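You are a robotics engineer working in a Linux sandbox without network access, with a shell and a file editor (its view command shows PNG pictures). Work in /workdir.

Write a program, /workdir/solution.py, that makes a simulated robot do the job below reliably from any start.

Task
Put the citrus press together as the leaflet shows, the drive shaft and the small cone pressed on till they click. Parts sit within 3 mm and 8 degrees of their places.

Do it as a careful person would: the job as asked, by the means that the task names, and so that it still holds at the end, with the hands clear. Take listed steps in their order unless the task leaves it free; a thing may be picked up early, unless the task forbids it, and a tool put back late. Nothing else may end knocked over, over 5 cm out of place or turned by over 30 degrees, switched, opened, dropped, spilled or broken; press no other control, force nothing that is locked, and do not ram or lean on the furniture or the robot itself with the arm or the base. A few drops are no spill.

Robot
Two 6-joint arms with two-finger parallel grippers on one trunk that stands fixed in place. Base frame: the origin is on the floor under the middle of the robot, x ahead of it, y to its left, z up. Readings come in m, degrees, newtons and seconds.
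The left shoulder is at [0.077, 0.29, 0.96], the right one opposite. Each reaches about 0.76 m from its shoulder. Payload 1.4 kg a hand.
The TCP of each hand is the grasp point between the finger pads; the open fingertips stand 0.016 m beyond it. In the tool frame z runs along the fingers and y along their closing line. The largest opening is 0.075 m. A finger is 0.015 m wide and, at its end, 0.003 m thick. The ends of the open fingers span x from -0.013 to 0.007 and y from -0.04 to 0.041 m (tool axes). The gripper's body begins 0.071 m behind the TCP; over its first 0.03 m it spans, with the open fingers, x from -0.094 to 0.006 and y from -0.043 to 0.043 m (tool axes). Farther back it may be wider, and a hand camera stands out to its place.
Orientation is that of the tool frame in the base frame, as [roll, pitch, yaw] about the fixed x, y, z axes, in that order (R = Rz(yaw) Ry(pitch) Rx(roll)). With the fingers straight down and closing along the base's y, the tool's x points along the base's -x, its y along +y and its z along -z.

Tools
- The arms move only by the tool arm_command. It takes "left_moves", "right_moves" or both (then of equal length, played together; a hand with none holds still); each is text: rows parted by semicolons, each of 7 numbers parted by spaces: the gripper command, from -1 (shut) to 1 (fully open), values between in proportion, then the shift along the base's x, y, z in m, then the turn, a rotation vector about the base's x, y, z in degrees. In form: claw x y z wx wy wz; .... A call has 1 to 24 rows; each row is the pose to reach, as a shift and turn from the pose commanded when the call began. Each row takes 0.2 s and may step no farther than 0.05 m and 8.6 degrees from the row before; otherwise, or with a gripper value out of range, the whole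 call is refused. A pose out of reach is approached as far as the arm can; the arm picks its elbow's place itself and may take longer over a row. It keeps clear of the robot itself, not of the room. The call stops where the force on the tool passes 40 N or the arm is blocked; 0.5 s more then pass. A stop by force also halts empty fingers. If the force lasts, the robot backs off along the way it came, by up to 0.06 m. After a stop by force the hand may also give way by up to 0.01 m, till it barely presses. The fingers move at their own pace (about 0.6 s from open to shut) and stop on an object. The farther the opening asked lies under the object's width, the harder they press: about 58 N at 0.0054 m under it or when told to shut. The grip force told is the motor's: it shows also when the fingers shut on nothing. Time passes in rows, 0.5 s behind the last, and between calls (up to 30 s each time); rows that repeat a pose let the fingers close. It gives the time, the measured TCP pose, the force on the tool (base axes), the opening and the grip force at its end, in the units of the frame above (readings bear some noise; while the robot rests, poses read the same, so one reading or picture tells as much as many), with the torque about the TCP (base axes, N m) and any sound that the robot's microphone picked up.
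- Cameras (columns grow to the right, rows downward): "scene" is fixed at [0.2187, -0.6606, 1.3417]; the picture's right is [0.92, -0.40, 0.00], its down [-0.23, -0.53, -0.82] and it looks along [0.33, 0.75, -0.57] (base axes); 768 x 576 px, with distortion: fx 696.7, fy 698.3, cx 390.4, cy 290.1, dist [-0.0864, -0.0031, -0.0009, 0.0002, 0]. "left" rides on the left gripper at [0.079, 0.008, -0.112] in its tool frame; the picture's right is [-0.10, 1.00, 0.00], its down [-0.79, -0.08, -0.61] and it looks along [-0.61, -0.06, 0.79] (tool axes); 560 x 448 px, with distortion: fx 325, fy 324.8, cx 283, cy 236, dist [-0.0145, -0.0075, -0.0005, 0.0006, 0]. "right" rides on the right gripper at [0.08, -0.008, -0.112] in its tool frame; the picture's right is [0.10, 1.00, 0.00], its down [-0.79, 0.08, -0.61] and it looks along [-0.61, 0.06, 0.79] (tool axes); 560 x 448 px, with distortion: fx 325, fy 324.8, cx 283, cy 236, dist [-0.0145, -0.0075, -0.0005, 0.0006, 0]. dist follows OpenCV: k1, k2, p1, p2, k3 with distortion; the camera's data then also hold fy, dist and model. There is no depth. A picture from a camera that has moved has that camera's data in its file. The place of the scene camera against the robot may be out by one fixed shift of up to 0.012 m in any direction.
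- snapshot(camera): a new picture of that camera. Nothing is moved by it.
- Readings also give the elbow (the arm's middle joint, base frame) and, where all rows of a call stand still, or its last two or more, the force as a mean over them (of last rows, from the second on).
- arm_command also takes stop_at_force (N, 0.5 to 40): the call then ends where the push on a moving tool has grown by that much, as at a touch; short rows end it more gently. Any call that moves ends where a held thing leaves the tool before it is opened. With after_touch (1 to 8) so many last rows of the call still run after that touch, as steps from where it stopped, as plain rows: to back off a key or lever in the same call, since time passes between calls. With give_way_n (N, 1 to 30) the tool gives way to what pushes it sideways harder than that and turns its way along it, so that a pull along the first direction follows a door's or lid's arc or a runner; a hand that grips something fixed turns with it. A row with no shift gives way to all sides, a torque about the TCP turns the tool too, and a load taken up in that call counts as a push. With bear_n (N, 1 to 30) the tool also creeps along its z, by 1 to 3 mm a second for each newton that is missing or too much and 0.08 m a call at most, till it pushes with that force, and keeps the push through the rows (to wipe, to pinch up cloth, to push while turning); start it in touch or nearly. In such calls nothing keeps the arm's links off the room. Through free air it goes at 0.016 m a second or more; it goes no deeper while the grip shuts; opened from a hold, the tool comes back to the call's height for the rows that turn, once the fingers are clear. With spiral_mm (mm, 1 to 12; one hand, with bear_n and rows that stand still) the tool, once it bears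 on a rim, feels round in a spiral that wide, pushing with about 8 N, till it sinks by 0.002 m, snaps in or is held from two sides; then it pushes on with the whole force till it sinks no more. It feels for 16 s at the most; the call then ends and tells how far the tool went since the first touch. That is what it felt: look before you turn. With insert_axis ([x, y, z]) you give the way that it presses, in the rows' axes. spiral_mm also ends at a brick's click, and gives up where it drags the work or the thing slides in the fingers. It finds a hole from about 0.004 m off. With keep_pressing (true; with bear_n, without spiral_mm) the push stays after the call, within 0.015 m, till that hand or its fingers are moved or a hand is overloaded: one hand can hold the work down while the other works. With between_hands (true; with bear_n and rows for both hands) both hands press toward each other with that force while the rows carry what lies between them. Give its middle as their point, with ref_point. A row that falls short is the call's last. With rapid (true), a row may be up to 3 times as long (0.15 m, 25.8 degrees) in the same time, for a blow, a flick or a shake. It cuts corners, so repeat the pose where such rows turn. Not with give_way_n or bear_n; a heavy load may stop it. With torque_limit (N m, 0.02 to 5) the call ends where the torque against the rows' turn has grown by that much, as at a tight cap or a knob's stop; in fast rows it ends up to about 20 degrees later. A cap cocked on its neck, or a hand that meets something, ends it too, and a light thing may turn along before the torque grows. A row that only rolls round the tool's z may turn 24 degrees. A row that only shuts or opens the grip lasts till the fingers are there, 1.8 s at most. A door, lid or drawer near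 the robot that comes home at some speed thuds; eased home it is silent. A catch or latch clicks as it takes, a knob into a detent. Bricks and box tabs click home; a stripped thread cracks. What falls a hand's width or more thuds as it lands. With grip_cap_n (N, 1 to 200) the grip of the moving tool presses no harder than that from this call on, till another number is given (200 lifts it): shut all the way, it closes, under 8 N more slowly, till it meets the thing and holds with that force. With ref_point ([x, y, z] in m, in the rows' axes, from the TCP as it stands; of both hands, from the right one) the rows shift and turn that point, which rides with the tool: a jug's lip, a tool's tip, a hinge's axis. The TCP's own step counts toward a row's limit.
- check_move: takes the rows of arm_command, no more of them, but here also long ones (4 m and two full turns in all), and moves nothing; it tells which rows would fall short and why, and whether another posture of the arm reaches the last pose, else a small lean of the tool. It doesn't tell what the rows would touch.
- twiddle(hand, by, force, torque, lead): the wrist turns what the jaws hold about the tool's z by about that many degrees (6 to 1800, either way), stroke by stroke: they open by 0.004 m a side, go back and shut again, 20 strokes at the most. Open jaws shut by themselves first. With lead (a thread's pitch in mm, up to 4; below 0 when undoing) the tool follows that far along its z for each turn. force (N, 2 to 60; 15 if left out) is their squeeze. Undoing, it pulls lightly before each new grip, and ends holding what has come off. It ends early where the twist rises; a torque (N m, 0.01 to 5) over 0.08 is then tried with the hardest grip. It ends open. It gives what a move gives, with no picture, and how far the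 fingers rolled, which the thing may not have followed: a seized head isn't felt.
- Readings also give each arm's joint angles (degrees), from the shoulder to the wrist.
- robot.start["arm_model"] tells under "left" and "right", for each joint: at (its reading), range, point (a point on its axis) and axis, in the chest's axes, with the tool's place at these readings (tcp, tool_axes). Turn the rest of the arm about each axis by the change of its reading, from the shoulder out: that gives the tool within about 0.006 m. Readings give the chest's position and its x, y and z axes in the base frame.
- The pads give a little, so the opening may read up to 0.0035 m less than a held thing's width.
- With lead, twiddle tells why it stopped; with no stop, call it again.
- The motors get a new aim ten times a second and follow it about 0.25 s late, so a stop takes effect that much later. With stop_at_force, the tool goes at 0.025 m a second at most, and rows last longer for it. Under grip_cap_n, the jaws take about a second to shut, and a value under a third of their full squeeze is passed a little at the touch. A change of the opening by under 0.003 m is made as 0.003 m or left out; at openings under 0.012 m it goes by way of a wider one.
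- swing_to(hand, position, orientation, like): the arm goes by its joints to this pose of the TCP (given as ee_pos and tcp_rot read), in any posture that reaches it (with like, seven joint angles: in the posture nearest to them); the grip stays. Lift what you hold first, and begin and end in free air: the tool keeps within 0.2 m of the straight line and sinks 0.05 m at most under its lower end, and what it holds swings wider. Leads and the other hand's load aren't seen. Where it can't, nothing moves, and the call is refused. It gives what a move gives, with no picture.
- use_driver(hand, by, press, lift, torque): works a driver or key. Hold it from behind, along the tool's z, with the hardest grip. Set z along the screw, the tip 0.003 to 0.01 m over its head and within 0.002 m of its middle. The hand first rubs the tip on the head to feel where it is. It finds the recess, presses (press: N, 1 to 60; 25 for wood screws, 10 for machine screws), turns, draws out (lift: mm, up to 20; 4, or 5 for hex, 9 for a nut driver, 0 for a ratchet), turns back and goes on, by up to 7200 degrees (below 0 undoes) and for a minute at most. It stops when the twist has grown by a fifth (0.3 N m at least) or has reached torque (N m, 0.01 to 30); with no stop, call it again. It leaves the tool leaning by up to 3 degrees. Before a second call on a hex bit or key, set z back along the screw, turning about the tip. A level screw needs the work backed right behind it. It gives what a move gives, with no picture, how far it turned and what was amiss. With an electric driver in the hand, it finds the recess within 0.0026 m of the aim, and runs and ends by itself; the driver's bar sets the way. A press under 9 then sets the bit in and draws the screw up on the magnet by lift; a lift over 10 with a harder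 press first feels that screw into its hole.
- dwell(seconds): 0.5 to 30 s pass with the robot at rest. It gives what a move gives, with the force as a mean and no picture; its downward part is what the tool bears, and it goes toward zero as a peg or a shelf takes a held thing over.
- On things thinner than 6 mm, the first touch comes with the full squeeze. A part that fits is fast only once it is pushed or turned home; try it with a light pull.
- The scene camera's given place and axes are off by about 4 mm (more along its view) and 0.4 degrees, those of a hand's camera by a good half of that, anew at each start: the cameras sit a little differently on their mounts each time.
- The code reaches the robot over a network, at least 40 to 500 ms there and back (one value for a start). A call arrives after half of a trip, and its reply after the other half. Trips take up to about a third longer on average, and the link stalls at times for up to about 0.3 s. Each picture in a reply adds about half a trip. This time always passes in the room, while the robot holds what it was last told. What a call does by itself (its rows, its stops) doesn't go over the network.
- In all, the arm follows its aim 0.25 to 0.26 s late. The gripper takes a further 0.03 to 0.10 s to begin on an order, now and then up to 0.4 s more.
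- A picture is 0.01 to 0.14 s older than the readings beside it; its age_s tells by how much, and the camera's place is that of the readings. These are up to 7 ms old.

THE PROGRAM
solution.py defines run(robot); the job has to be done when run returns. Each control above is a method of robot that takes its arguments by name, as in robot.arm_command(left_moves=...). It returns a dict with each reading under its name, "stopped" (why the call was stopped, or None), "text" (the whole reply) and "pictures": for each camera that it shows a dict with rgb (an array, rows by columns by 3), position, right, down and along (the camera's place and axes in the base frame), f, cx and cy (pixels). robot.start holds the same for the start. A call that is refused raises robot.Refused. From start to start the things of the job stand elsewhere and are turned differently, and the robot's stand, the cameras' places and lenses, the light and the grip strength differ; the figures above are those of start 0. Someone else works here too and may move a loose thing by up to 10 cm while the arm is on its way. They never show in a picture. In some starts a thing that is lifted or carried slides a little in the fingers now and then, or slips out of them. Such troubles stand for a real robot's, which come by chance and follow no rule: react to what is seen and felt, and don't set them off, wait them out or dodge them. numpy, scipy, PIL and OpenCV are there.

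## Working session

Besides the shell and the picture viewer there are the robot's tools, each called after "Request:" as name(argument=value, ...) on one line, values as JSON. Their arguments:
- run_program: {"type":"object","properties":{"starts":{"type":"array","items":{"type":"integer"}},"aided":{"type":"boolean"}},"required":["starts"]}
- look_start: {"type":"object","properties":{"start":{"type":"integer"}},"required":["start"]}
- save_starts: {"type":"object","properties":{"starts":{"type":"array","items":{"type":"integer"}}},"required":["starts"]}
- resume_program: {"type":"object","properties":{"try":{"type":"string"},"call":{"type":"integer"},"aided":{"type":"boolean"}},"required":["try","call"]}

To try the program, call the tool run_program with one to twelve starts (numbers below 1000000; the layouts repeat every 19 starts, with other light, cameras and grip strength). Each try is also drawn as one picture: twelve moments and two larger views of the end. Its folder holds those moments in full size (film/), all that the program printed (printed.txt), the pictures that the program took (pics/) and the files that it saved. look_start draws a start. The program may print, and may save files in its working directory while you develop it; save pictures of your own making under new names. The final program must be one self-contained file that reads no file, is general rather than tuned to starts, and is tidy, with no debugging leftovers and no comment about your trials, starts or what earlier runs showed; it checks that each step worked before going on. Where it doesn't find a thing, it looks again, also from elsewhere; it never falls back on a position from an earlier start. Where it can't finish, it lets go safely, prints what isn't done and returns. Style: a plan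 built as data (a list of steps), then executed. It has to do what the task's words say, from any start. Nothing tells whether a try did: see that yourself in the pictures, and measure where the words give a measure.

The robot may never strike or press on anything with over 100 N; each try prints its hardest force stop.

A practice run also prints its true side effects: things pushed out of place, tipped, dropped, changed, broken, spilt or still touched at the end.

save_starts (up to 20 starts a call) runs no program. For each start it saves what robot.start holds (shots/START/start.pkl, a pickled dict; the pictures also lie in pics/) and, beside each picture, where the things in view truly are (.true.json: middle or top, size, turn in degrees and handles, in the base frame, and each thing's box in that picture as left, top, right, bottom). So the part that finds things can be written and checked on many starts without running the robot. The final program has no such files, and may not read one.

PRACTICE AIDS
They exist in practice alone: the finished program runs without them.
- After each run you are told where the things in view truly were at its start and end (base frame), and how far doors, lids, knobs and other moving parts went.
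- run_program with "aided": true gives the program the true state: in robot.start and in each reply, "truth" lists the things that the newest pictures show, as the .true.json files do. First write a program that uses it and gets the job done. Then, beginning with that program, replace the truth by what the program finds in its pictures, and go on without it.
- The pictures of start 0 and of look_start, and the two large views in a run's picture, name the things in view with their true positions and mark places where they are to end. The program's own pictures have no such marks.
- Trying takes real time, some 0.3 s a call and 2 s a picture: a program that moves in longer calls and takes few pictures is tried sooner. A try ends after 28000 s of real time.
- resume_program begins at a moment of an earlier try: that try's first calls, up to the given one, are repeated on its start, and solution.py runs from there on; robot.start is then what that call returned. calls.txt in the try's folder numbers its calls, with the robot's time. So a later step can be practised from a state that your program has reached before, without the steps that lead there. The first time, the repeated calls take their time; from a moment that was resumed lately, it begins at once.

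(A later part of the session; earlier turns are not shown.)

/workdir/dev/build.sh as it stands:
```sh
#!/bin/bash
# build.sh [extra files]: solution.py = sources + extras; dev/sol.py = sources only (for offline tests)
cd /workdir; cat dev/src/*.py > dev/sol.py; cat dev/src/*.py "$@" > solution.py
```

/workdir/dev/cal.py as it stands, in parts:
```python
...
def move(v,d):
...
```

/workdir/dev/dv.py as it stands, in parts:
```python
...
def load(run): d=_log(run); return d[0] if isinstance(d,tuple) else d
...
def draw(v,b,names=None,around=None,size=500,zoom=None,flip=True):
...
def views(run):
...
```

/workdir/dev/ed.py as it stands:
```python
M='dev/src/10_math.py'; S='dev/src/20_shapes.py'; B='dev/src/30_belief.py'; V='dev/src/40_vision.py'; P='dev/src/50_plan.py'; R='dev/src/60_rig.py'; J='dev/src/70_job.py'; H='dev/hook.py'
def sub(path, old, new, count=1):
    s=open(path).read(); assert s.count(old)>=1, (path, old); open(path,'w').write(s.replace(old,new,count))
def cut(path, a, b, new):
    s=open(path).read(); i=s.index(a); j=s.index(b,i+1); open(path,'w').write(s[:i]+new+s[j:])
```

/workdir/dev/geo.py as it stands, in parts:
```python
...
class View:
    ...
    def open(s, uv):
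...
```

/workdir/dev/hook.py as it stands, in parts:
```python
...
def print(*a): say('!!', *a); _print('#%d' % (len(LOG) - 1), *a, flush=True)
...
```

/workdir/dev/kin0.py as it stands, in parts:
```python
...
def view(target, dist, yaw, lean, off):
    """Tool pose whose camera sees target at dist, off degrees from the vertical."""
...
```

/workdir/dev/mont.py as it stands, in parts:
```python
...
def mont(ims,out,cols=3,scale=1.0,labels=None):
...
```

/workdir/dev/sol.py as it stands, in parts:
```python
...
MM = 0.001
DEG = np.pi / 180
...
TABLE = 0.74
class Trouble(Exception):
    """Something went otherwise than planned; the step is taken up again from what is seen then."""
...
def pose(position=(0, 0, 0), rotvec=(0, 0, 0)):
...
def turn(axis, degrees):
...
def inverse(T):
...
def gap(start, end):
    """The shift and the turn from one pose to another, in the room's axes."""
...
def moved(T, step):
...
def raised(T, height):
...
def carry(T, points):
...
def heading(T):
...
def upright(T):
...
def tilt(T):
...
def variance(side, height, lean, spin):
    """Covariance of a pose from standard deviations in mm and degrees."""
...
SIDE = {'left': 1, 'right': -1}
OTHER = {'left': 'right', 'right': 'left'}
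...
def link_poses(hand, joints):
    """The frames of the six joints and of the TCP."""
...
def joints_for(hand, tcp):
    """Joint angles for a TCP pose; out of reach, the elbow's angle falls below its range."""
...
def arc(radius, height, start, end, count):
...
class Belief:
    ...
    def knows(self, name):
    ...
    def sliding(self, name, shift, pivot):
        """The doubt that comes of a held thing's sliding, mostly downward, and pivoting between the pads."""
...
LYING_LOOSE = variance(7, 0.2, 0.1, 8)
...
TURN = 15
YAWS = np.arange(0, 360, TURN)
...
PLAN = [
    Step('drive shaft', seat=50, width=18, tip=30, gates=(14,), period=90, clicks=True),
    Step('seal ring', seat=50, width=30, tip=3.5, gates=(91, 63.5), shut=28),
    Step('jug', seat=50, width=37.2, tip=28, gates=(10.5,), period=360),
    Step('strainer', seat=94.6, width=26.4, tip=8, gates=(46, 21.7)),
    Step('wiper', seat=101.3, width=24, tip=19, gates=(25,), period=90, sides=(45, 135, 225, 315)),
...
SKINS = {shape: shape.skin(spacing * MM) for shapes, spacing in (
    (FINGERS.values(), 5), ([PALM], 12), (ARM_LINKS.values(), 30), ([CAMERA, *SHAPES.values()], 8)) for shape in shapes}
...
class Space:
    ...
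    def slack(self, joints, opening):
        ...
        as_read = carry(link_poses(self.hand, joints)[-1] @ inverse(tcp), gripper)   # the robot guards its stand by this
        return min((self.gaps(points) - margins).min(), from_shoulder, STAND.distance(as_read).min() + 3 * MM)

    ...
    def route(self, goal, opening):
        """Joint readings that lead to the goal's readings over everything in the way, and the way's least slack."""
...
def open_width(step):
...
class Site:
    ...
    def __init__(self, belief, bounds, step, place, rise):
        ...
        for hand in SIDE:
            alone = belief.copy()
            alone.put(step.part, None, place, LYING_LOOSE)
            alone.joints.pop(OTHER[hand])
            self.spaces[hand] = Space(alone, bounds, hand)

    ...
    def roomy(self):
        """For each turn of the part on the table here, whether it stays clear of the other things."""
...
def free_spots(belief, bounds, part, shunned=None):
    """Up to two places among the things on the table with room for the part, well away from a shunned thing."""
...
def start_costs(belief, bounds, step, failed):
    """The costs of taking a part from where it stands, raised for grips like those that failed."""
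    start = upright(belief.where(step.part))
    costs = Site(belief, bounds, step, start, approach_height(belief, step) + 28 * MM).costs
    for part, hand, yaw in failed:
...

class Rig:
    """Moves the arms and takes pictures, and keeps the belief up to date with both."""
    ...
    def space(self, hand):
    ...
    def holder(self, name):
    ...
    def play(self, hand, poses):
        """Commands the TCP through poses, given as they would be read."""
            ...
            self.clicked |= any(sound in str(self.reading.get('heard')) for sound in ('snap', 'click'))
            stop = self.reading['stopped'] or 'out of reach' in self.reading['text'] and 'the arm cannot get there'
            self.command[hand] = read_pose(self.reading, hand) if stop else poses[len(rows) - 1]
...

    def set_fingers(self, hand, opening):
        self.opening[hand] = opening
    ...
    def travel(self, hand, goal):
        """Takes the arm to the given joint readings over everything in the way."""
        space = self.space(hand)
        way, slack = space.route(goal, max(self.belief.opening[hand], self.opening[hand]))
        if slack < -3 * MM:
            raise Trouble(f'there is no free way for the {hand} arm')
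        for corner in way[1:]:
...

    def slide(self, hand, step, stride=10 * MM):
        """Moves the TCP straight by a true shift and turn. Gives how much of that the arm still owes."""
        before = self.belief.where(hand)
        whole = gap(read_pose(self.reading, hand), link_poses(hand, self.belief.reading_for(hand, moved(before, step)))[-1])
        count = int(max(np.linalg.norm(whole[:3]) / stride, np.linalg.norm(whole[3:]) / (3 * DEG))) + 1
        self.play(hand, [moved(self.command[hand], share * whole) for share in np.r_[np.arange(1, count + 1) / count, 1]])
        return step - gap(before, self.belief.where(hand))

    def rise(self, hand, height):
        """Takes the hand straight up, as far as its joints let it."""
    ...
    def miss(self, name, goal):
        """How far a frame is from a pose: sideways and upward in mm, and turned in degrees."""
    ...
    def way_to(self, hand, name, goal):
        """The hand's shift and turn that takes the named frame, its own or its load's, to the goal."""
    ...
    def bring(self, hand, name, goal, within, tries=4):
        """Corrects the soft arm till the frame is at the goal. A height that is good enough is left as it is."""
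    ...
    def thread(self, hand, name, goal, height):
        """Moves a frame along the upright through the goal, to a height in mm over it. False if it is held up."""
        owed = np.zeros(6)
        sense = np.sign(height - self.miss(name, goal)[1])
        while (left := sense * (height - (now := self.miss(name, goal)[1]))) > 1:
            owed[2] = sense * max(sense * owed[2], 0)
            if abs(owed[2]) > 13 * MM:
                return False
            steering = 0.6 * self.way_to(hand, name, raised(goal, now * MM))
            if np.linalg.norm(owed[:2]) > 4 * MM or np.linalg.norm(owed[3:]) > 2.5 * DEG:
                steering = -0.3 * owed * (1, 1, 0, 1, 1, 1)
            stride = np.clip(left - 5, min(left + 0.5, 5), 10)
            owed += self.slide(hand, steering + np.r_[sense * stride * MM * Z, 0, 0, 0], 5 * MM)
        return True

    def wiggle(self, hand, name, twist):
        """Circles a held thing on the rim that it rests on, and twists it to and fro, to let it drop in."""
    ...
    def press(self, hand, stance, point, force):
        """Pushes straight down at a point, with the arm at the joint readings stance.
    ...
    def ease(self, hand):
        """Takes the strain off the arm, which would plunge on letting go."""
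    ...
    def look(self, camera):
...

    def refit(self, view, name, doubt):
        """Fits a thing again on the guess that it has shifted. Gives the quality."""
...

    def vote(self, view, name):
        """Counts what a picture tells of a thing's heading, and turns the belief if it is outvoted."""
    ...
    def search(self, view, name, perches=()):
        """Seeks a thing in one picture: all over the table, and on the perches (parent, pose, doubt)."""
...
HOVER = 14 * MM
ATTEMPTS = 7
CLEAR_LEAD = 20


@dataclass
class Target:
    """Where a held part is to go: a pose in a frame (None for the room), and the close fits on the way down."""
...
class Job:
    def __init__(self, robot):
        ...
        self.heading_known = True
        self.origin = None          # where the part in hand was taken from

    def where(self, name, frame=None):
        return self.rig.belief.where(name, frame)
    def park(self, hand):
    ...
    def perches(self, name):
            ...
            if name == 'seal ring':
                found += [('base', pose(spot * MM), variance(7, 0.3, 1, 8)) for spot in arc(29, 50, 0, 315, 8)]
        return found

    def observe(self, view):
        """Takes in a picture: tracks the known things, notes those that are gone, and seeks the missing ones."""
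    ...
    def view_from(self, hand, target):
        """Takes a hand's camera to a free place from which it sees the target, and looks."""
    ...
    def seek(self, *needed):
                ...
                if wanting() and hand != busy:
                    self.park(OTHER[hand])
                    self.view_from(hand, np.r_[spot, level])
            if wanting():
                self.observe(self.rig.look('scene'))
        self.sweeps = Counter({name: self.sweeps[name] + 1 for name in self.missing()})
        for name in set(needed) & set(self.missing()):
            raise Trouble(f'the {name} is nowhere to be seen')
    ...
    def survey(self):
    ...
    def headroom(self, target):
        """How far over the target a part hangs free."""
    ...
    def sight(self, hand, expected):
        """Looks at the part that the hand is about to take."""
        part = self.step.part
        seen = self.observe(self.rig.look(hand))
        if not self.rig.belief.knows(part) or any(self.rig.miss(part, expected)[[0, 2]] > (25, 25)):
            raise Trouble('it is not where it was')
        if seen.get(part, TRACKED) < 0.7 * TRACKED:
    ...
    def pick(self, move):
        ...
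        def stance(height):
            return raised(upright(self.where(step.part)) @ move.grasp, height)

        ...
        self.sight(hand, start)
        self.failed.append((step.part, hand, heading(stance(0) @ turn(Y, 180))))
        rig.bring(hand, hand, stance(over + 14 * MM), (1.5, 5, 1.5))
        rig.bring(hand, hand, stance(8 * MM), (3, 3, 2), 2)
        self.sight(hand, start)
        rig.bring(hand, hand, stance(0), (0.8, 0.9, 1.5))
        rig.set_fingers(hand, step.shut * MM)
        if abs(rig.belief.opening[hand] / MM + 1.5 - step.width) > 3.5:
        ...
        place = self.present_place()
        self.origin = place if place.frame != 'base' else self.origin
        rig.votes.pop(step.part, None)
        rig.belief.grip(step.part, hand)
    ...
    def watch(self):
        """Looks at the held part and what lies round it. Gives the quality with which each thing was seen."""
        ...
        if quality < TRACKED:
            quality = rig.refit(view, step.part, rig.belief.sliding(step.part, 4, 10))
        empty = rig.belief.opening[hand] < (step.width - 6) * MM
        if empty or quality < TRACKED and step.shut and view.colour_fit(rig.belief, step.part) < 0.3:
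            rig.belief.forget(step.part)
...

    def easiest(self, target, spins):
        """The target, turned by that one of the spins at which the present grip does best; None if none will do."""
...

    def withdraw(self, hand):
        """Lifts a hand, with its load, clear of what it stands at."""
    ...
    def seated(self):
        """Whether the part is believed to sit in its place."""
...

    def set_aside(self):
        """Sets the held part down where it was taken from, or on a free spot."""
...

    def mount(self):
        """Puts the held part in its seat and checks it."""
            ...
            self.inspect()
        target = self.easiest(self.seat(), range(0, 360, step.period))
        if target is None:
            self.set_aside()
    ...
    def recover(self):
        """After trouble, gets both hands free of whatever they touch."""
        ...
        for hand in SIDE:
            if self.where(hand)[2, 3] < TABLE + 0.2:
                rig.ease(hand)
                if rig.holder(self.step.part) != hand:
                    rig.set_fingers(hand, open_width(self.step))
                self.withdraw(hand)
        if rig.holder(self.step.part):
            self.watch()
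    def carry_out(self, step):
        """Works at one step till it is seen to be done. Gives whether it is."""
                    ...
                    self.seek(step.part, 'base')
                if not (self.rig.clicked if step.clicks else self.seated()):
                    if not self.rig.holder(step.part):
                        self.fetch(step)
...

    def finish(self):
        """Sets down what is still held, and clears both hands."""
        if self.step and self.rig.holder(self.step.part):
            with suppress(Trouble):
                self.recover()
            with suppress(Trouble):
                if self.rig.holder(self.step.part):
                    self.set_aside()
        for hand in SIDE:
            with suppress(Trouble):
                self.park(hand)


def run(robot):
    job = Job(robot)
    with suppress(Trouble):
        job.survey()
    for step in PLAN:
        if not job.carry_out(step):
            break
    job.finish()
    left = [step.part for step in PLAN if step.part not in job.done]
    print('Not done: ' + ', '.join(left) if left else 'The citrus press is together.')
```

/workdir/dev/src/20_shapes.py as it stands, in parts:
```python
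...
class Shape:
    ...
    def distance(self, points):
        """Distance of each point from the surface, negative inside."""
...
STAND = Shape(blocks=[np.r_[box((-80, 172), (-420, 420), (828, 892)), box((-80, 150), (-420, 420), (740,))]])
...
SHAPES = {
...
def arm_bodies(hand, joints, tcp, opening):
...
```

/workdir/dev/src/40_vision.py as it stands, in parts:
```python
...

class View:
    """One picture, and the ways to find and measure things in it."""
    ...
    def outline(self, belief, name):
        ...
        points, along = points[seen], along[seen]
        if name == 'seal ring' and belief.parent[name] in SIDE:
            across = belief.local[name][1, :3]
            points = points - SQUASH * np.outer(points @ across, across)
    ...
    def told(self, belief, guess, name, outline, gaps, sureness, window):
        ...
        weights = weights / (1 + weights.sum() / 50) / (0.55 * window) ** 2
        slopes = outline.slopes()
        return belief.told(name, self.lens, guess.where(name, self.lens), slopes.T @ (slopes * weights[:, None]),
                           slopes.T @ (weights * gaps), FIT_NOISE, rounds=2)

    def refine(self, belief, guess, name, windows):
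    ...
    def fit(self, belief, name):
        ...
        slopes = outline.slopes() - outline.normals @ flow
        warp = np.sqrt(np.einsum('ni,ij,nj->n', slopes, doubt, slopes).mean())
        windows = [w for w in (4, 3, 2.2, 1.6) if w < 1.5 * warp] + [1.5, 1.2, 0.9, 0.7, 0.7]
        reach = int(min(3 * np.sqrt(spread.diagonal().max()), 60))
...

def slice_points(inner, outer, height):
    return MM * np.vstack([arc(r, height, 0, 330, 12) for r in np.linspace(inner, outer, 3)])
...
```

```bash
cd /workdir; python tmp/g.py 016_start35 348 358; python tmp/g.py 016_start46 42 60; python - <<'E'
import sys; sys.path.insert(0,'/workdir/dev')
from dv import *
np.set_printoptions(precision=1, suppress=True, linewidth=200)
L=load('016_start46')
for i in range(42,60):
    n,kw,o=L[i]
    if n=='arm_command':
        T=read_pose(o,'left'); q=joints_for('left',T)
        pts=np.vstack([carry(P,SKINS[s]) for s,P in arm_bodies('left',q,T,o['left_grip_width'])[:3]])
        print(i,T[:3,3]*1000,q,'stand %.1f'%(STAND.distance(pts).min()*1000), pts[STAND.distance(pts).argmin()]*1000)
E
```

```text
348 l 3 claw 0.00 [-0.2  0.4 -5. ] z 901.1 w 40.2 f 57.0 [-0.8, 0.1, 0.0]  
349 l 7 claw 0.00 [-14.4   7.3 -21.1] z 898.4 w 40.2 f 57.1 [2.0, -0.2, 4.8]  
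350 l 8 claw 0.00 [-16.2  11.4 -27.7] z 896.1 w 40.2 f 56.7 [-0.6, 1.4, 8.8]  
351 l 8 claw 0.00 [-17.7  12.1 -25.2] z 893.5 w 40.2 f 56.3 [0.3, -0.4, 14.9]  
352 l 7 claw 0.00 [-15.8  10.5 -19.1] z 889.4 w 40.2 f 56.6 [2.8, -2.0, 19.8] snap 
353 l 7 claw 0.00 [ 55.1 -40.4  81.9] z 897.7 w 40.2 f 56.2 [-3.6, 3.3, 0.3]  
354 l 6 claw 57.00 [0. 0. 0.] z 898.7 w 57.2 f 0.0 [0.6, 0.0, 0.7]  
355 l 2 claw 57.00 [0. 0. 2.] z 886.3 w 57.2 f 0.1 [2.4, 0.1, -0.3]  
356 l 7 claw 57.00 [-0.3  0.1 50.2] z 935.0 w 57.2 f 0.1 [-0.3, -0.1, -0.8]  
42 l 7 claw 0.00 [ -4.3  14.7 -22.5] z 833.2 w 16.5 f 56.9 [-0.4, -0.7, 13.8] snap 
43 l 5 claw 0.00 [  9.1 -35.2  57.5] z 836.3 w 16.5 f 56.8 [0.0, -1.2, 0.7]  
44 l 6 claw 33.00 [0. 0. 0.] z 834.4 w 32.7 f 0.1 [1.0, -0.6, 0.2]  
45 l 11 claw 33.00 [-0.3  0.3 90.6] z 927.8 w 32.7 f 0.1 [-1.1, 0.7, -0.2]  
47 l 16 claw 45.00 [-156.1   91.6  -30.9] z 893.5 w 44.6 f 0.1 [1.0, -0.1, -0.8]  
48 l 5 claw 45.00 [ -26.    35.7 -100.2] z 810.0 w 44.6 f 0.1 [0.4, -0.9, 0.3]  
49 l 2 claw 45.00 [ 0. -0.  2.] z 810.2 w 44.6 f 0.1 [-0.4, 0.5, -0.6]  
50 l 6 claw 45.00 [0. 0. 0.] z 810.2 w 44.6 f 0.1 [0.5, 0.5, 1.1]  
51 l 4 claw 45.00 [-0.1  0.1 23.5] z 811.2 w 44.6 f 0.1 [-3.9, 2.8, 0.4]  
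52 l 2 claw 45.00 [0. 0. 2.] z 812.4 w 44.6 f 0.1 [-0.4, 0.6, -1.0]  
53 l 6 claw 45.00 [0. 0. 0.] z 812.4 w 44.6 f 0.1 [0.9, 0.6, -0.6]  
54 l 4 claw 45.00 [-0.1  0.1 21.3] z 833.0 w 44.6 f 0.1 [0.5, -0.3, 0.7]  
55 l 3 claw 45.00 [ -4.2   2.5 -40.2] z 830.9 w 44.6 f 0.1 [0.2, 1.5, 0.8]  
56 l 2 claw 45.00 [-0.  0.  2.] z 831.4 w 44.6 f 0.1 [-0.5, 0.9, 0.1]  
57 l 6 claw 45.00 [0. 0. 0.] z 831.4 w 44.6 f 0.0 [-0.9, 0.9, 0.1]  
58 l 2 claw 45.00 [-0.   0.   2.4] z 832.8 w 44.6 f 0.0 [-1.3, 1.3, 0.7]  
59 l 3 claw 45.00 [ -4.4   4.8 -40.9] z 827.3 w 44.6 f 0.1 [0.4, -0.8, 0.2]  
60 l 2 claw 45.00 [0. 0. 2.] z 827.4 w 44.6 f 0.1 [0.6, 0.3, 0.0]  
42 [368.2 -78.4 833.2] [41.5 53.9 62.7 62.7 77.3 89.2] stand 160.8 [332.8 -38.7 893.7]
43 [369.  -80.  836.3] [41.3 53.6 62.6 62.6 76.7 89.3] stand 161.5 [333.5 -39.5 896.3]
44 [368.3 -78.6 834.4] [41.4 53.5 63.1 62.4 77.2 89.3] stand 160.7 [332.7 -38.6 894.6]
45 [367.8 -77.7 927.8] [41.4 51.8 44.9 82.4 77.2 89.1] stand 160.3 [332.3 -37.7 988.1]
47 [213.3  12.4 893.5] [53.7 41.2 75.8 82.1 78.  16. ] stand 16.4 [188.4  -2.1 884.2]
48 [190.6  44.1 810. ] [53.8 51.4 84.7 74.6 78.1 15.7] stand -0.8 [164.5  31.1 801.5]
49 [190.2  44.  810.2] [53.8 51.4 84.6 74.7 78.1 15.7] stand -1.3 [164.1  31.1 801.8]
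50 [190.2  44.  810.2] [53.8 51.4 84.6 74.7 78.1 15.7] stand -1.3 [164.1  31.1 801.8]
51 [189.9  45.1 811.2] [53.8 51.4 84.6 75.  78.1 15.8] stand -1.8 [163.8  32.2 802.8]
52 [189.7  44.3 812.4] [53.9 51.3 84.5 75.2 78.1 15.8] stand -2.3 [163.6  31.4 804. ]
53 [189.7  44.3 812.4] [53.9 51.3 84.5 75.2 78.1 15.8] stand -2.3 [163.6  31.4 804. ]
54 [190.5  43.4 833. ] [53.9 49.2 83.1 78.8 78.2 15.7] stand -6.6 [164.4  30.6 824.6]
55 [190.3  43.  830.9] [53.9 49.2 83.5 78.1 78.1 15.8] stand -6.2 [164.2  30.1 822.5]
56 [190.6  43.  831.4] [53.9 49.2 83.4 78.2 78.1 15.7] stand -6.0 [164.5  30.1 823. ]
57 [190.6  42.9 831.4] [53.9 49.2 83.4 78.2 78.1 15.7] stand -6.0 [164.5  30.  823. ]
58 [190.8  43.3 832.8] [53.8 49.2 83.2 78.6 78.1 15.7] stand -6.2 [164.7  30.4 824.4]
59 [190.7  43.2 827.3] [53.9 49.9 83.3 77.9 78.1 15.8] stand -5.0 [164.6  30.3 818.9]Traceback (most recent call last):
  File "/workdir/tmp/g.py", line 6, in <module>
    n,kw,o=L[i]
           ~^^^
IndexError: list index out of range
```

```bash
cd /workdir; cat > tmp/e1.py <<'E'
import sys; sys.path.insert(0,'dev')
from ed import *
import os
V='dev/src/30_belief.py' if 'class View' in open('dev/src/30_belief.py').read() else V
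# ring: distance along the line of sight is not measured while it is held
sub(V,'''        slopes = outline.slopes()
        return belief.told(name, self.lens, guess.where(name, self.lens), slopes.T @ (slopes * weights[:, None]),
                           slopes.T @ (weights * gaps), FIT_NOISE, rounds=2)
''','''        slopes, noise = outline.slopes(), FIT_NOISE
        if squashed(belief, name):      # its size then tells little of its distance
            sight = np.r_[belief.where(self.lens, name)[:3, 3], 0, 0, 0]
            noise = noise + np.outer(sight, sight) * SQUASH ** 2
        return belief.told(name, self.lens, guess.where(name, self.lens), slopes.T @ (slopes * weights[:, None]),
                           slopes.T @ (weights * gaps), noise, rounds=2)
''')
sub(V,"        if name == 'seal ring' and belief.parent[name] in SIDE:\n","        if squashed(belief, name):\n")
sub(V,'''def slice_points(''','''def squashed(belief, name):
    return name == 'seal ring' and belief.parent[name] in SIDE


def slice_points(''')
sub(V,'''        warp = np.sqrt(np.einsum('ni,ij,nj->n', slopes, doubt, slopes).mean())
''','''        warps = np.einsum('ni,ij,nj->n', slopes, doubt, slopes)
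        warp = np.sqrt(max(warps[group].mean() for group in (outline.on_line, ~outline.on_line) if group.any()))
''')
# plan
sub(P,"tip=3.5, gates=(91, 63.5), shut=28)","tip=3, gates=(91, 63.5), shut=27.3)")
sub(P,"STAND.distance(as_read).min() + 3 * MM)","STAND.distance(as_read).min() - 1.5 * MM)")
# rig
cut(R,"            stop = self.reading['stopped'] or","    def set_fingers",'''            stop = self.reading['stopped'] or fell_short(self.reading['text']) and 'the arm cannot get there'
            self.command[hand] = read_pose(self.reading, hand) if stop else poses[len(rows) - 1]
            # A soft part that only eases its press on the pads is reported lost, though the fingers stay as they were.
            false_alarm = stop and re.search(r'row (\\d+).*left the tool', stop)
            if stop and not (false_alarm and self.belief.opening[hand] > width - 3 * MM):
                raise Trouble(stop)
            poses = poses[int(false_alarm[1]) - 1 if stop else 24:]

''')
sub(R,'''class Rig:''','''def fell_short(text):
    """Whether a reply tells of a row that the arm missed by more than a trifle."""
    return any(float(metres) > 0.002 or float(degrees) > 3
               for metres, degrees in re.findall(r'short by ([\\d.]+) m and ([\\d.]+) degrees', text))


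class Rig:''')
cut(R,'    def slide(','    def rise(','''    def slide(self, hand, step, stride=10 * MM):
        """Moves the TCP straight by a true shift and turn."""
        goal = self.belief.reading_for(hand, moved(self.belief.where(hand), step))
        whole = gap(read_pose(self.reading, hand), link_poses(hand, goal)[-1])
        count = int(max(np.linalg.norm(whole[:3]) / stride, np.linalg.norm(whole[3:]) / (3 * DEG))) + 1
        self.play(hand, [moved(self.command[hand], share * whole) for share in np.r_[np.arange(1, count + 1) / count, 1]])

''')
cut(R,'        owed = np.zeros(6)','    def wiggle(','''        sense = np.sign(height - self.miss(name, goal)[1])
        while (left := sense * (height - (now := self.miss(name, goal)[1]))) > 1:
            strain = gap(read_pose(self.reading, hand), self.command[hand])
            if sense * (strain[2] - 2 * MM) > 16 * MM:
                return False
            steering = 0.6 * self.way_to(hand, name, raised(goal, now * MM))
            if np.linalg.norm(strain[:2]) > 6 * MM or np.linalg.norm(strain[3:]) > 3.2 * DEG:
                steering = -0.2 * strain * (1, 1, 0, 1, 1, 1)
            stride = np.clip(left - 5, min(left + 0.5, 5), 10)
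            self.slide(hand, steering + np.r_[sense * stride * MM * Z, 0, 0, 0], 5 * MM)
        return True

''')
cut(R,'    def refit(','    def vote(','''    def refit(self, view, name, doubt, pivots=(0,)):
        """Fits a thing again on the guess that it has shifted, or pivoted between the pads. Gives the quality."""
        results = []
        for pivot in pivots:
            trial = self.belief.copy()
            trial.local[name] = PINCH @ turn(Y, pivot) @ inverse(PINCH) @ trial.local[name]
            trial.loosen(name, doubt)
            fitted, quality = view.fit(trial, name)
            results.append((fitted, (quality or 0.0) * view.colour_fit(fitted, name)))
        fitted, quality = max(results, key=lambda result: result[1])
        if quality >= TRACKED:
            self.belief = fitted
        return quality

''')
E
python tmp/e1.py; dev/build.sh dev/hook.py; cat > tmp/c1.py <<'E'
import sys; sys.path.insert(0,'/workdir/dev')
from dv import *
np.set_printoptions(precision=1, suppress=True, linewidth=200)
N='seal ring'
for i,c,d,x,y in views('016_start35'):
    if 87<=i<=131:
        v=View(c,d); b=y.copy(); b.forget(N); out=[]
        for h in np.arange(50,146,9):
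            f,q=v.try_at(b,N,'base',pose(h*MM*Z),variance(2,4,6,8))
            if q: out.append((round(q,2),h,f.where(N,'base')[:3,3]*1000,round(tilt(f.where(N,'base'))),round(v.colour_fit(f,N),2),round(v.shown(f,N),2)))
        print(i,c,sorted(out,key=lambda o:-o[0])[:1])
E
python tmp/c1.py
```

```text
92 left [(np.float64(0.74), np.int64(104), array([  0.8,   0.5, 110.7]), 17, 1, np.float64(0.77))]
95 right [(np.float64(0.01), np.int64(50), array([ 1.1, -0.4, 42.9]), 7, np.float32(0.05), np.float64(0.23))]
96 scene [(np.float64(0.01), np.int64(50), array([ 0.3, -0.5, 44.5]), 2, np.float32(0.05), np.float64(0.29))]
99 left []
102 right []
103 scene [(np.float64(0.02), np.int64(50), array([ 1. , -0.1, 41.5]), 10, np.float32(0.05), np.float64(0.38))]
106 left [(np.float64(0.6), np.int64(104), array([ -1. ,   0.1, 113.5]), 9, 1, np.float64(0.82))]
109 right [(np.float64(0.66), np.int64(113), array([ -1. ,   1.6, 109.9]), 18, 1, np.float64(0.75))]
110 scene [(np.float64(0.74), np.int64(104), array([ -0.7,   0.3, 111.3]), 15, 1, np.float64(0.77))]
114 left []
118 right []
119 scene [(np.float64(0.45), np.int64(113), array([  0.2,  -0.1, 111.1]), 13, 1, np.float64(0.36))]
122 left [(np.float64(0.37), np.int64(104), array([  1. ,   1.8, 108.2]), 8, 1, np.float64(0.5))]
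125 right [(np.float64(0.64), np.int64(104), array([ -2.9,   1.1, 109.6]), 14, 1, np.float64(0.71))]
126 scene [(np.float64(0.72), np.int64(104), array([ -0.6,   0.3, 111.2]), 15, 1, np.float64(0.77))]
131 left [(np.float64(0.78), np.int64(104), array([  0.9,   0.6, 110.6]), 17, 1, np.float64(0.77))]
```

```bash
cd /workdir; python tmp/p1.py 8 7
```

```text
8 43s shad:l-39/-14 3.7 | rins:[wiper]l-67/22 10.1 via(372,42,90) l2/-35 7.2 | jugj:l-40/22 1.8 | strs:r19/22 1.6 | wipw:l-45/36 2.3 | cons:r73/-14 6.5 | conl:r73/-35 7.2 | covd:r22/22 1.4
7 33s shad:r82/8 2.4 | rins:l-149/50 7.0 | jugj:l50/22 2.4 | strs:r18/22 1.5 | wipw:l-36/22 1.5 | cons:l-80/22 1.8 | conl:[dust cover]l-55/22 7.3 via(350,98,-59) r36/-28 4.2 | covd:r59/29 1.8
```

```bash
cd /workdir; cat > tmp/c1.py <<'E'
import sys; sys.path.insert(0,'/workdir/dev')
from dv import *
np.set_printoptions(precision=1, suppress=True, linewidth=200)
N='seal ring'; ims=[];lab=[]
for i,c,d,x,y in views('016_start35'):
    if i in (92,106,109,110,125,131):
        v=View(c,d); b=y.copy(); b.forget(N); out=[]
        for a in range(0,360,60):
            f,q=v.try_at(b,N,'base',pose(112*MM*Z)@turn(Z,a)@turn(Y,20),variance(2,3,7,8))
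            if q: out.append((round(float(q),2),a,f.where(N,'base')[:3,3]*1000,round(tilt(f.where(N,'base'))),f.where(N,'base')[:2,2]*10,f))
        o=sorted(out,key=lambda o:-o[0])[0]; print(i,c,o[:-1]); f=o[-1]
        ims.append(draw(v,f,None,around=N,size=300,zoom=300/(3.3*SHAPES[N].size*d['f']/np.linalg.norm(f.where(N,c+' lens')[:3,3])))); lab.append(str(i))
mont(ims,'/workdir/tmp/a.png',3,1,lab)
E
python tmp/c1.py
```

```text
92 left (0.87, 120, array([  0.4,  -0.1, 110.9]), 18, array([-0.2,  3.1]))
106 left (0.74, 120, array([ -0.3,  -0.4, 111.8]), 17, array([-0.7,  2.8]))
109 right (0.68, 120, array([ -0.4,   1. , 110.2]), 18, array([-0.3,  3.1]))
110 scene (0.83, 60, array([ -0.3,  -0.1, 111.4]), 17, array([-0.1,  2.8]))
125 right (0.94, 60, array([ -2.2,   0.6, 109.8]), 17, array([-0.2,  2.9]))
131 left (0.82, 120, array([  0.7,   0.3, 110.5]), 18, array([-0.2,  3.1]))
```

View /workdir/tmp/a.png

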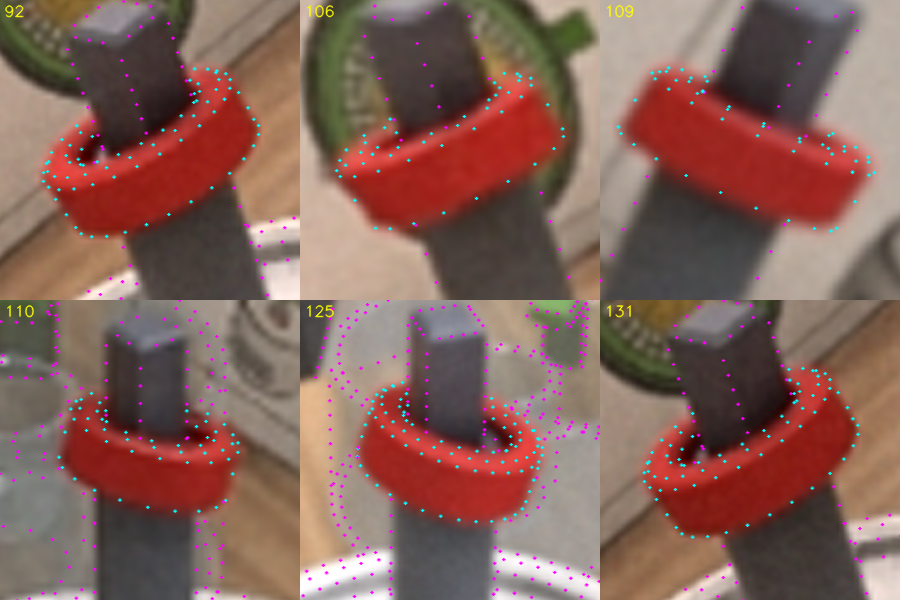

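```bash
cd /workdir; cat > tmp/e2.py <<'E'
import sys; sys.path.insert(0,'dev')
from ed import *
# plan
sub(P,'''            alone = belief.copy()
            alone.put(step.part, None, place, LYING_LOOSE)
''','''            alone = belief.copy()
            alone.forget(OTHER[hand])
            alone.put(step.part, None, place, LYING_LOOSE)
''')
sub(P,"    start = upright(belief.where(step.part))\n","    start = belief.where(step.part)\n")
# rig: a way may begin in a tight place
sub(R,'''        way, slack = space.route(goal, max(self.belief.opening[hand], self.opening[hand]))
        if slack < -3 * MM:
''','''        opening = max(self.belief.opening[hand], self.opening[hand])
        way, slack = space.route(goal, opening)
        if slack < min(0, space.slack(way[0], opening)) - 3 * MM:
''')
# job
sub(J,'''        self.origin = None          # where the part in hand was taken from
''','''        self.origin = None          # where the part in hand was taken from
        self.grasp = None           # and how it was to be held
''')
sub(J,'''for spot in arc(29, 50, 0, 315, 8)]
''','''for spot in arc(29, 50, 0, 315, 8)]
                found += [('base', pose(111 * MM * Z) @ turn(Z, yaw) @ turn(Y, 18), variance(2, 3, 7, 8))
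                          for yaw in range(0, 360, 60)]        # cocked on the shaft's shoulder
''')
sub(J,'''            self.park(OTHER[hand])
            self.view_from(hand, self.where('base')[:3, 3] + 0.04 * Z)
''','''            middle = self.where('base')[:3, 3] + 0.04 * Z
            self.park(OTHER[hand])
            self.rig.belief.loosen('base', SPUN)
            self.view_from(hand, middle)
''')
sub(J,"CLEAR_LEAD = 20\n","CLEAR_LEAD = 20\nSPUN = variance(0, 0, 0, 4)     # lets a picture correct a heading that earlier ones got wrong\n")
sub(J,'''        part = self.step.part
        seen = self.observe(self.rig.look(hand))
''','''        part = self.step.part
        self.rig.belief.loosen(part, SPUN)
        seen = self.observe(self.rig.look(hand))
''')
sub(J,"return raised(upright(self.where(step.part)) @ move.grasp, height)","return raised(self.where(step.part) @ move.grasp, height)")
sub(J,'''        self.park(OTHER[hand])
        rig.opening[hand] = open_width(step)
        rig.travel(hand, rig.belief.reading_for(hand, stance(over + 28 * MM)))
        self.sight(hand, start)
        self.failed.append((step.part, hand, heading(stance(0) @ turn(Y, 180))))
''','''        self.failed.append((step.part, hand, heading(stance(0) @ turn(Y, 180))))
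        self.park(OTHER[hand])
        rig.opening[hand] = open_width(step)
        rig.travel(hand, rig.belief.reading_for(hand, stance(over + 28 * MM)))
        self.sight(hand, start)
''')
sub(J,"        self.origin = place if place.frame != 'base' else self.origin\n","        self.origin, self.grasp = place if place.frame != 'base' else self.origin, move.grasp\n")
sub(J,'''rig.belief.sliding(step.part, 4, 10))
        empty = rig.belief.opening[hand] < (step.width - 6) * MM
''','''rig.belief.sliding(step.part, 4, 8), (0, -12, 12, -24, 24))
        empty = abs(rig.belief.opening[hand] / MM - step.width) > 6
''')
cut(J,'    def easiest(','    def withdraw(','''    def easiest(self, target, spins, grasp):
        """The target, turned by that one of the spins at which the grasp does best; None if none will do."""
        site, hand = self.site(target), self.rig.holder(self.step.part)
        cost, spin = min(((site.cost(hand, turn(Z, spin) @ grasp, -1.5 * MM), spin) for spin in spins), default=(np.inf, 0))
        return replace(target, local=target.local @ turn(Z, spin)) if cost < np.inf else None

    def aim(self, target, both=False):
        """Looks at the held part and at what it is to go on; with the other hand's camera too, if need be."""
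        rig, part = self.rig, self.step.part
        marks = ['base'] + self.done if target.frame == 'base' else [target.frame] * bool(target.frame)
        expected = self.goal(target)
        qualities = [quality for name, quality in self.watch().items() if name in marks]
        if both or marks and max(qualities, default=0) < TRACKED:
            rig.belief.loosen(part, rig.belief.sliding(part, 5, 5))
            seen = self.view_from(OTHER[rig.holder(part)], self.where(part)[:3, 3])
            qualities += [quality for name, quality in seen.items() if name in marks]
        if max(qualities, default=TRACKED) < TRACKED:
            rig.belief.forget(target.frame)
        shift, spin = np.linalg.norm(gap(expected, self.goal(target)).reshape(2, 3), axis=1)
        if shift > 25 * MM or spin > 15 * DEG:
            raise Trouble(f'the {target.frame} is not where it was')

    def pass_gate(self, target, gate):
        """Lines the part up over a close fit and leads it in."""
        rig, step, part = self.rig, self.step, self.step.part
        hand = rig.holder(part)
        for again in (False, True):
            rig.thread(hand, part, self.goal(target), gate + 7)
            self.aim(target, both=again or step.shut)
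            if tilt(self.where(part)) > 9:
                raise Trouble('it has turned between the fingers')
            rig.bring(hand, part, raised(self.goal(target), (gate + 4) * MM), (0.6, 1.5, 1.2), 5)
            if rig.thread(hand, part, self.goal(target), gate - 6):
                return
            rig.wiggle(hand, part, 10 * (step.period > TURN))
            if rig.miss(part, self.goal(target))[1] < gate - 5:
                return
            rig.ease(hand)
        raise Trouble('it does not find its way in')

    def push_home(self, target):
        """Presses harder and harder till the part clicks, or sits if it has no catch."""
        rig, part = self.rig, self.step.part
        hand = rig.holder(part)

        def over():
            return rig.miss(part, self.goal(target))[1]

        if not rig.thread(hand, part, self.goal(target), 3) and over() > 7 and target.frame:
            rig.ease(hand)
            self.pass_gate(target, over())
            rig.thread(hand, part, self.goal(target), 3)
        stance, point = rig.belief.joints[hand], carry(self.where(part), self.step.tip * MM * Z)
        with suppress(Trouble):
            for force in (4, 10, 16, 21, 26, 31) if target.clicks else (4, 8, 12):
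                rig.press(hand, stance, point, force)
                if (rig.clicked if target.clicks else over() < 1.5) or rig.miss(part, self.goal(target))[0] > 10:
                    break
        home = over() < (1.5 if target.frame else 8)
        with suppress(Trouble):
            rig.ease(hand)
        if target.frame:
            rig.belief.loosen(target.frame, variance(1, 0, 0, 0.5))
        if not home and not target.clicks:
            self.watch()
            home = over() < 2.5
        if not (rig.clicked if target.clicks else home):
            raise Trouble('it does not go home')

    def put(self, target):
        """Carries the held part to the target, seats it and lets go."""
        rig, step = self.rig, self.step
        hand = rig.holder(step.part)
        self.park(OTHER[hand])
        hover = raised(self.goal(target), self.headroom(target))
        rig.travel(hand, rig.belief.reading_for(hand, hover @ self.where(hand, step.part)))
        self.aim(target)
        rig.bring(hand, step.part, raised(self.goal(target), self.headroom(target)), (2, 5, 2), 3)
        rig.clicked = False
        for gate in target.gates:
            self.pass_gate(target, gate)
        self.push_home(target)
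        spin = heading(inverse(self.goal(target)) @ self.where(step.part))
        doubt = variance(0.5, 2, 2, 3) if target.frame else variance(2.5, 0.2, 0.1, 3)
        rig.belief.put(step.part, target.frame, target.local @ turn(Z, spin), doubt)
        rig.set_fingers(hand, open_width(step))
        self.withdraw(hand)

''')
cut(J,'    def set_aside(','    def mount(','''    def place_aside(self, grasp):
        """Where the held part can be set down in this grasp: where it was taken from, or on a free spot."""
        rig = self.rig
        spots = [Target(None, spot) for spot in free_spots(rig.belief, rig.bounds, self.step.part)]
        for target in [self.origin] + spots:
            if target.frame is None or rig.belief.knows(target.frame):
                target = self.easiest(target, YAWS if target.frame else YAWS[self.site(target).roomy()], grasp)
                if target:
                    return target
        return None

    def set_aside(self):
        target = self.place_aside(self.where(self.rig.holder(self.step.part), self.step.part))
        if target:
            self.put(target)
        else:
            self.lay_down()

    def lay_down(self):
        """Lowers the held part till it rests and lets go, however it lies between the fingers by now."""
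        rig, part = self.rig, self.step.part
        hand = rig.holder(part)
        with suppress(Trouble):
            if target := self.place_aside(self.grasp):
                hover = raised(self.goal(target) @ self.grasp, self.headroom(target) + HOVER)
                rig.travel(hand, rig.belief.reading_for(hand, hover))
        with suppress(Trouble):
            rig.thread(hand, hand, self.where(hand), (TABLE - self.where(part)[2, 3]) / MM)
            rig.ease(hand)
        rig.belief.forget(part)
        rig.set_fingers(hand, open_width(self.step))
        self.withdraw(hand)

''')
sub(J,"range(0, 360, step.period))\n        if target is None","range(0, 360, step.period), self.where(hand, step.part))\n        if target is None")
sub(J,'''            if self.where(hand)[2, 3] < TABLE + 0.2:
                rig.ease(hand)
                if rig.holder(self.step.part) != hand:
                    rig.set_fingers(hand, open_width(self.step))
                self.withdraw(hand)
''','''            if self.where(hand)[2, 3] < TABLE + 0.22:
                rig.ease(hand)
                if rig.holder(self.step.part) != hand:
                    rig.set_fingers(hand, open_width(self.step))
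                try:
                    self.withdraw(hand)
                except Trouble:     # it may be caught under the robot's stand
                    rig.slide(hand, np.r_[20 * MM * X, 0, 0, 0])
                    self.withdraw(hand)
''')
sub(J,"                if not (self.rig.clicked if step.clicks else self.seated()):\n","                if self.rig.holder(step.part) or not (self.rig.clicked if step.clicks else self.seated()):\n")
s=open(J).read(); i=s.index('    def finish(')
open(J,'w').write(s[:i]+'''    def finish(self):
        """Sets down what is still held, and clears both hands."""
        for action in (self.recover, self.set_aside, self.lay_down):
            with suppress(Trouble):
                if len(self.done) < len(PLAN) and (action == self.recover or self.rig.holder(self.step.part)):
                    action()
        for hand in SIDE:
            with suppress(Trouble):
                self.park(hand)


def run(robot):
    job = Job(robot)
    try:
        with suppress(Trouble):
            job.survey()
        for step in PLAN:
            if not job.carry_out(step):
                break
    finally:
        job.finish()
        left = [step.part for step in PLAN if step.part not in job.done]
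        print('Not done: ' + ', '.join(left) if left else 'The citrus press is together.')
''')
sub(J,'''        for action in (self.recover, self.set_aside, self.lay_down):
            with suppress(Trouble):
                if len(self.done) < len(PLAN) and (action == self.recover or self.rig.holder(self.step.part)):
                    action()
''','''        if self.step and self.step.part not in self.done:
            with suppress(Trouble):
                self.recover()
            for let_go in (self.set_aside, self.lay_down):
                with suppress(Trouble):
                    if self.rig.holder(self.step.part):
                        let_go()
''')
E
python tmp/e2.py; dev/build.sh dev/hook.py; python -m pyflakes dev/sol.py 2>&1 | head; python tmp/p1.py 2
```

```text
python3.13: No module named pyflakes
2 19s shad:r65/22 1.6 | rins:r38/36 2.9 | jugj:l50/36 3.9 | strs:r28/22 1.7 | wipw:r29/22 2.0 | cons:r71/22 1.7 | conl:r67/22 1.5 | covd:r6/22 1.6
```

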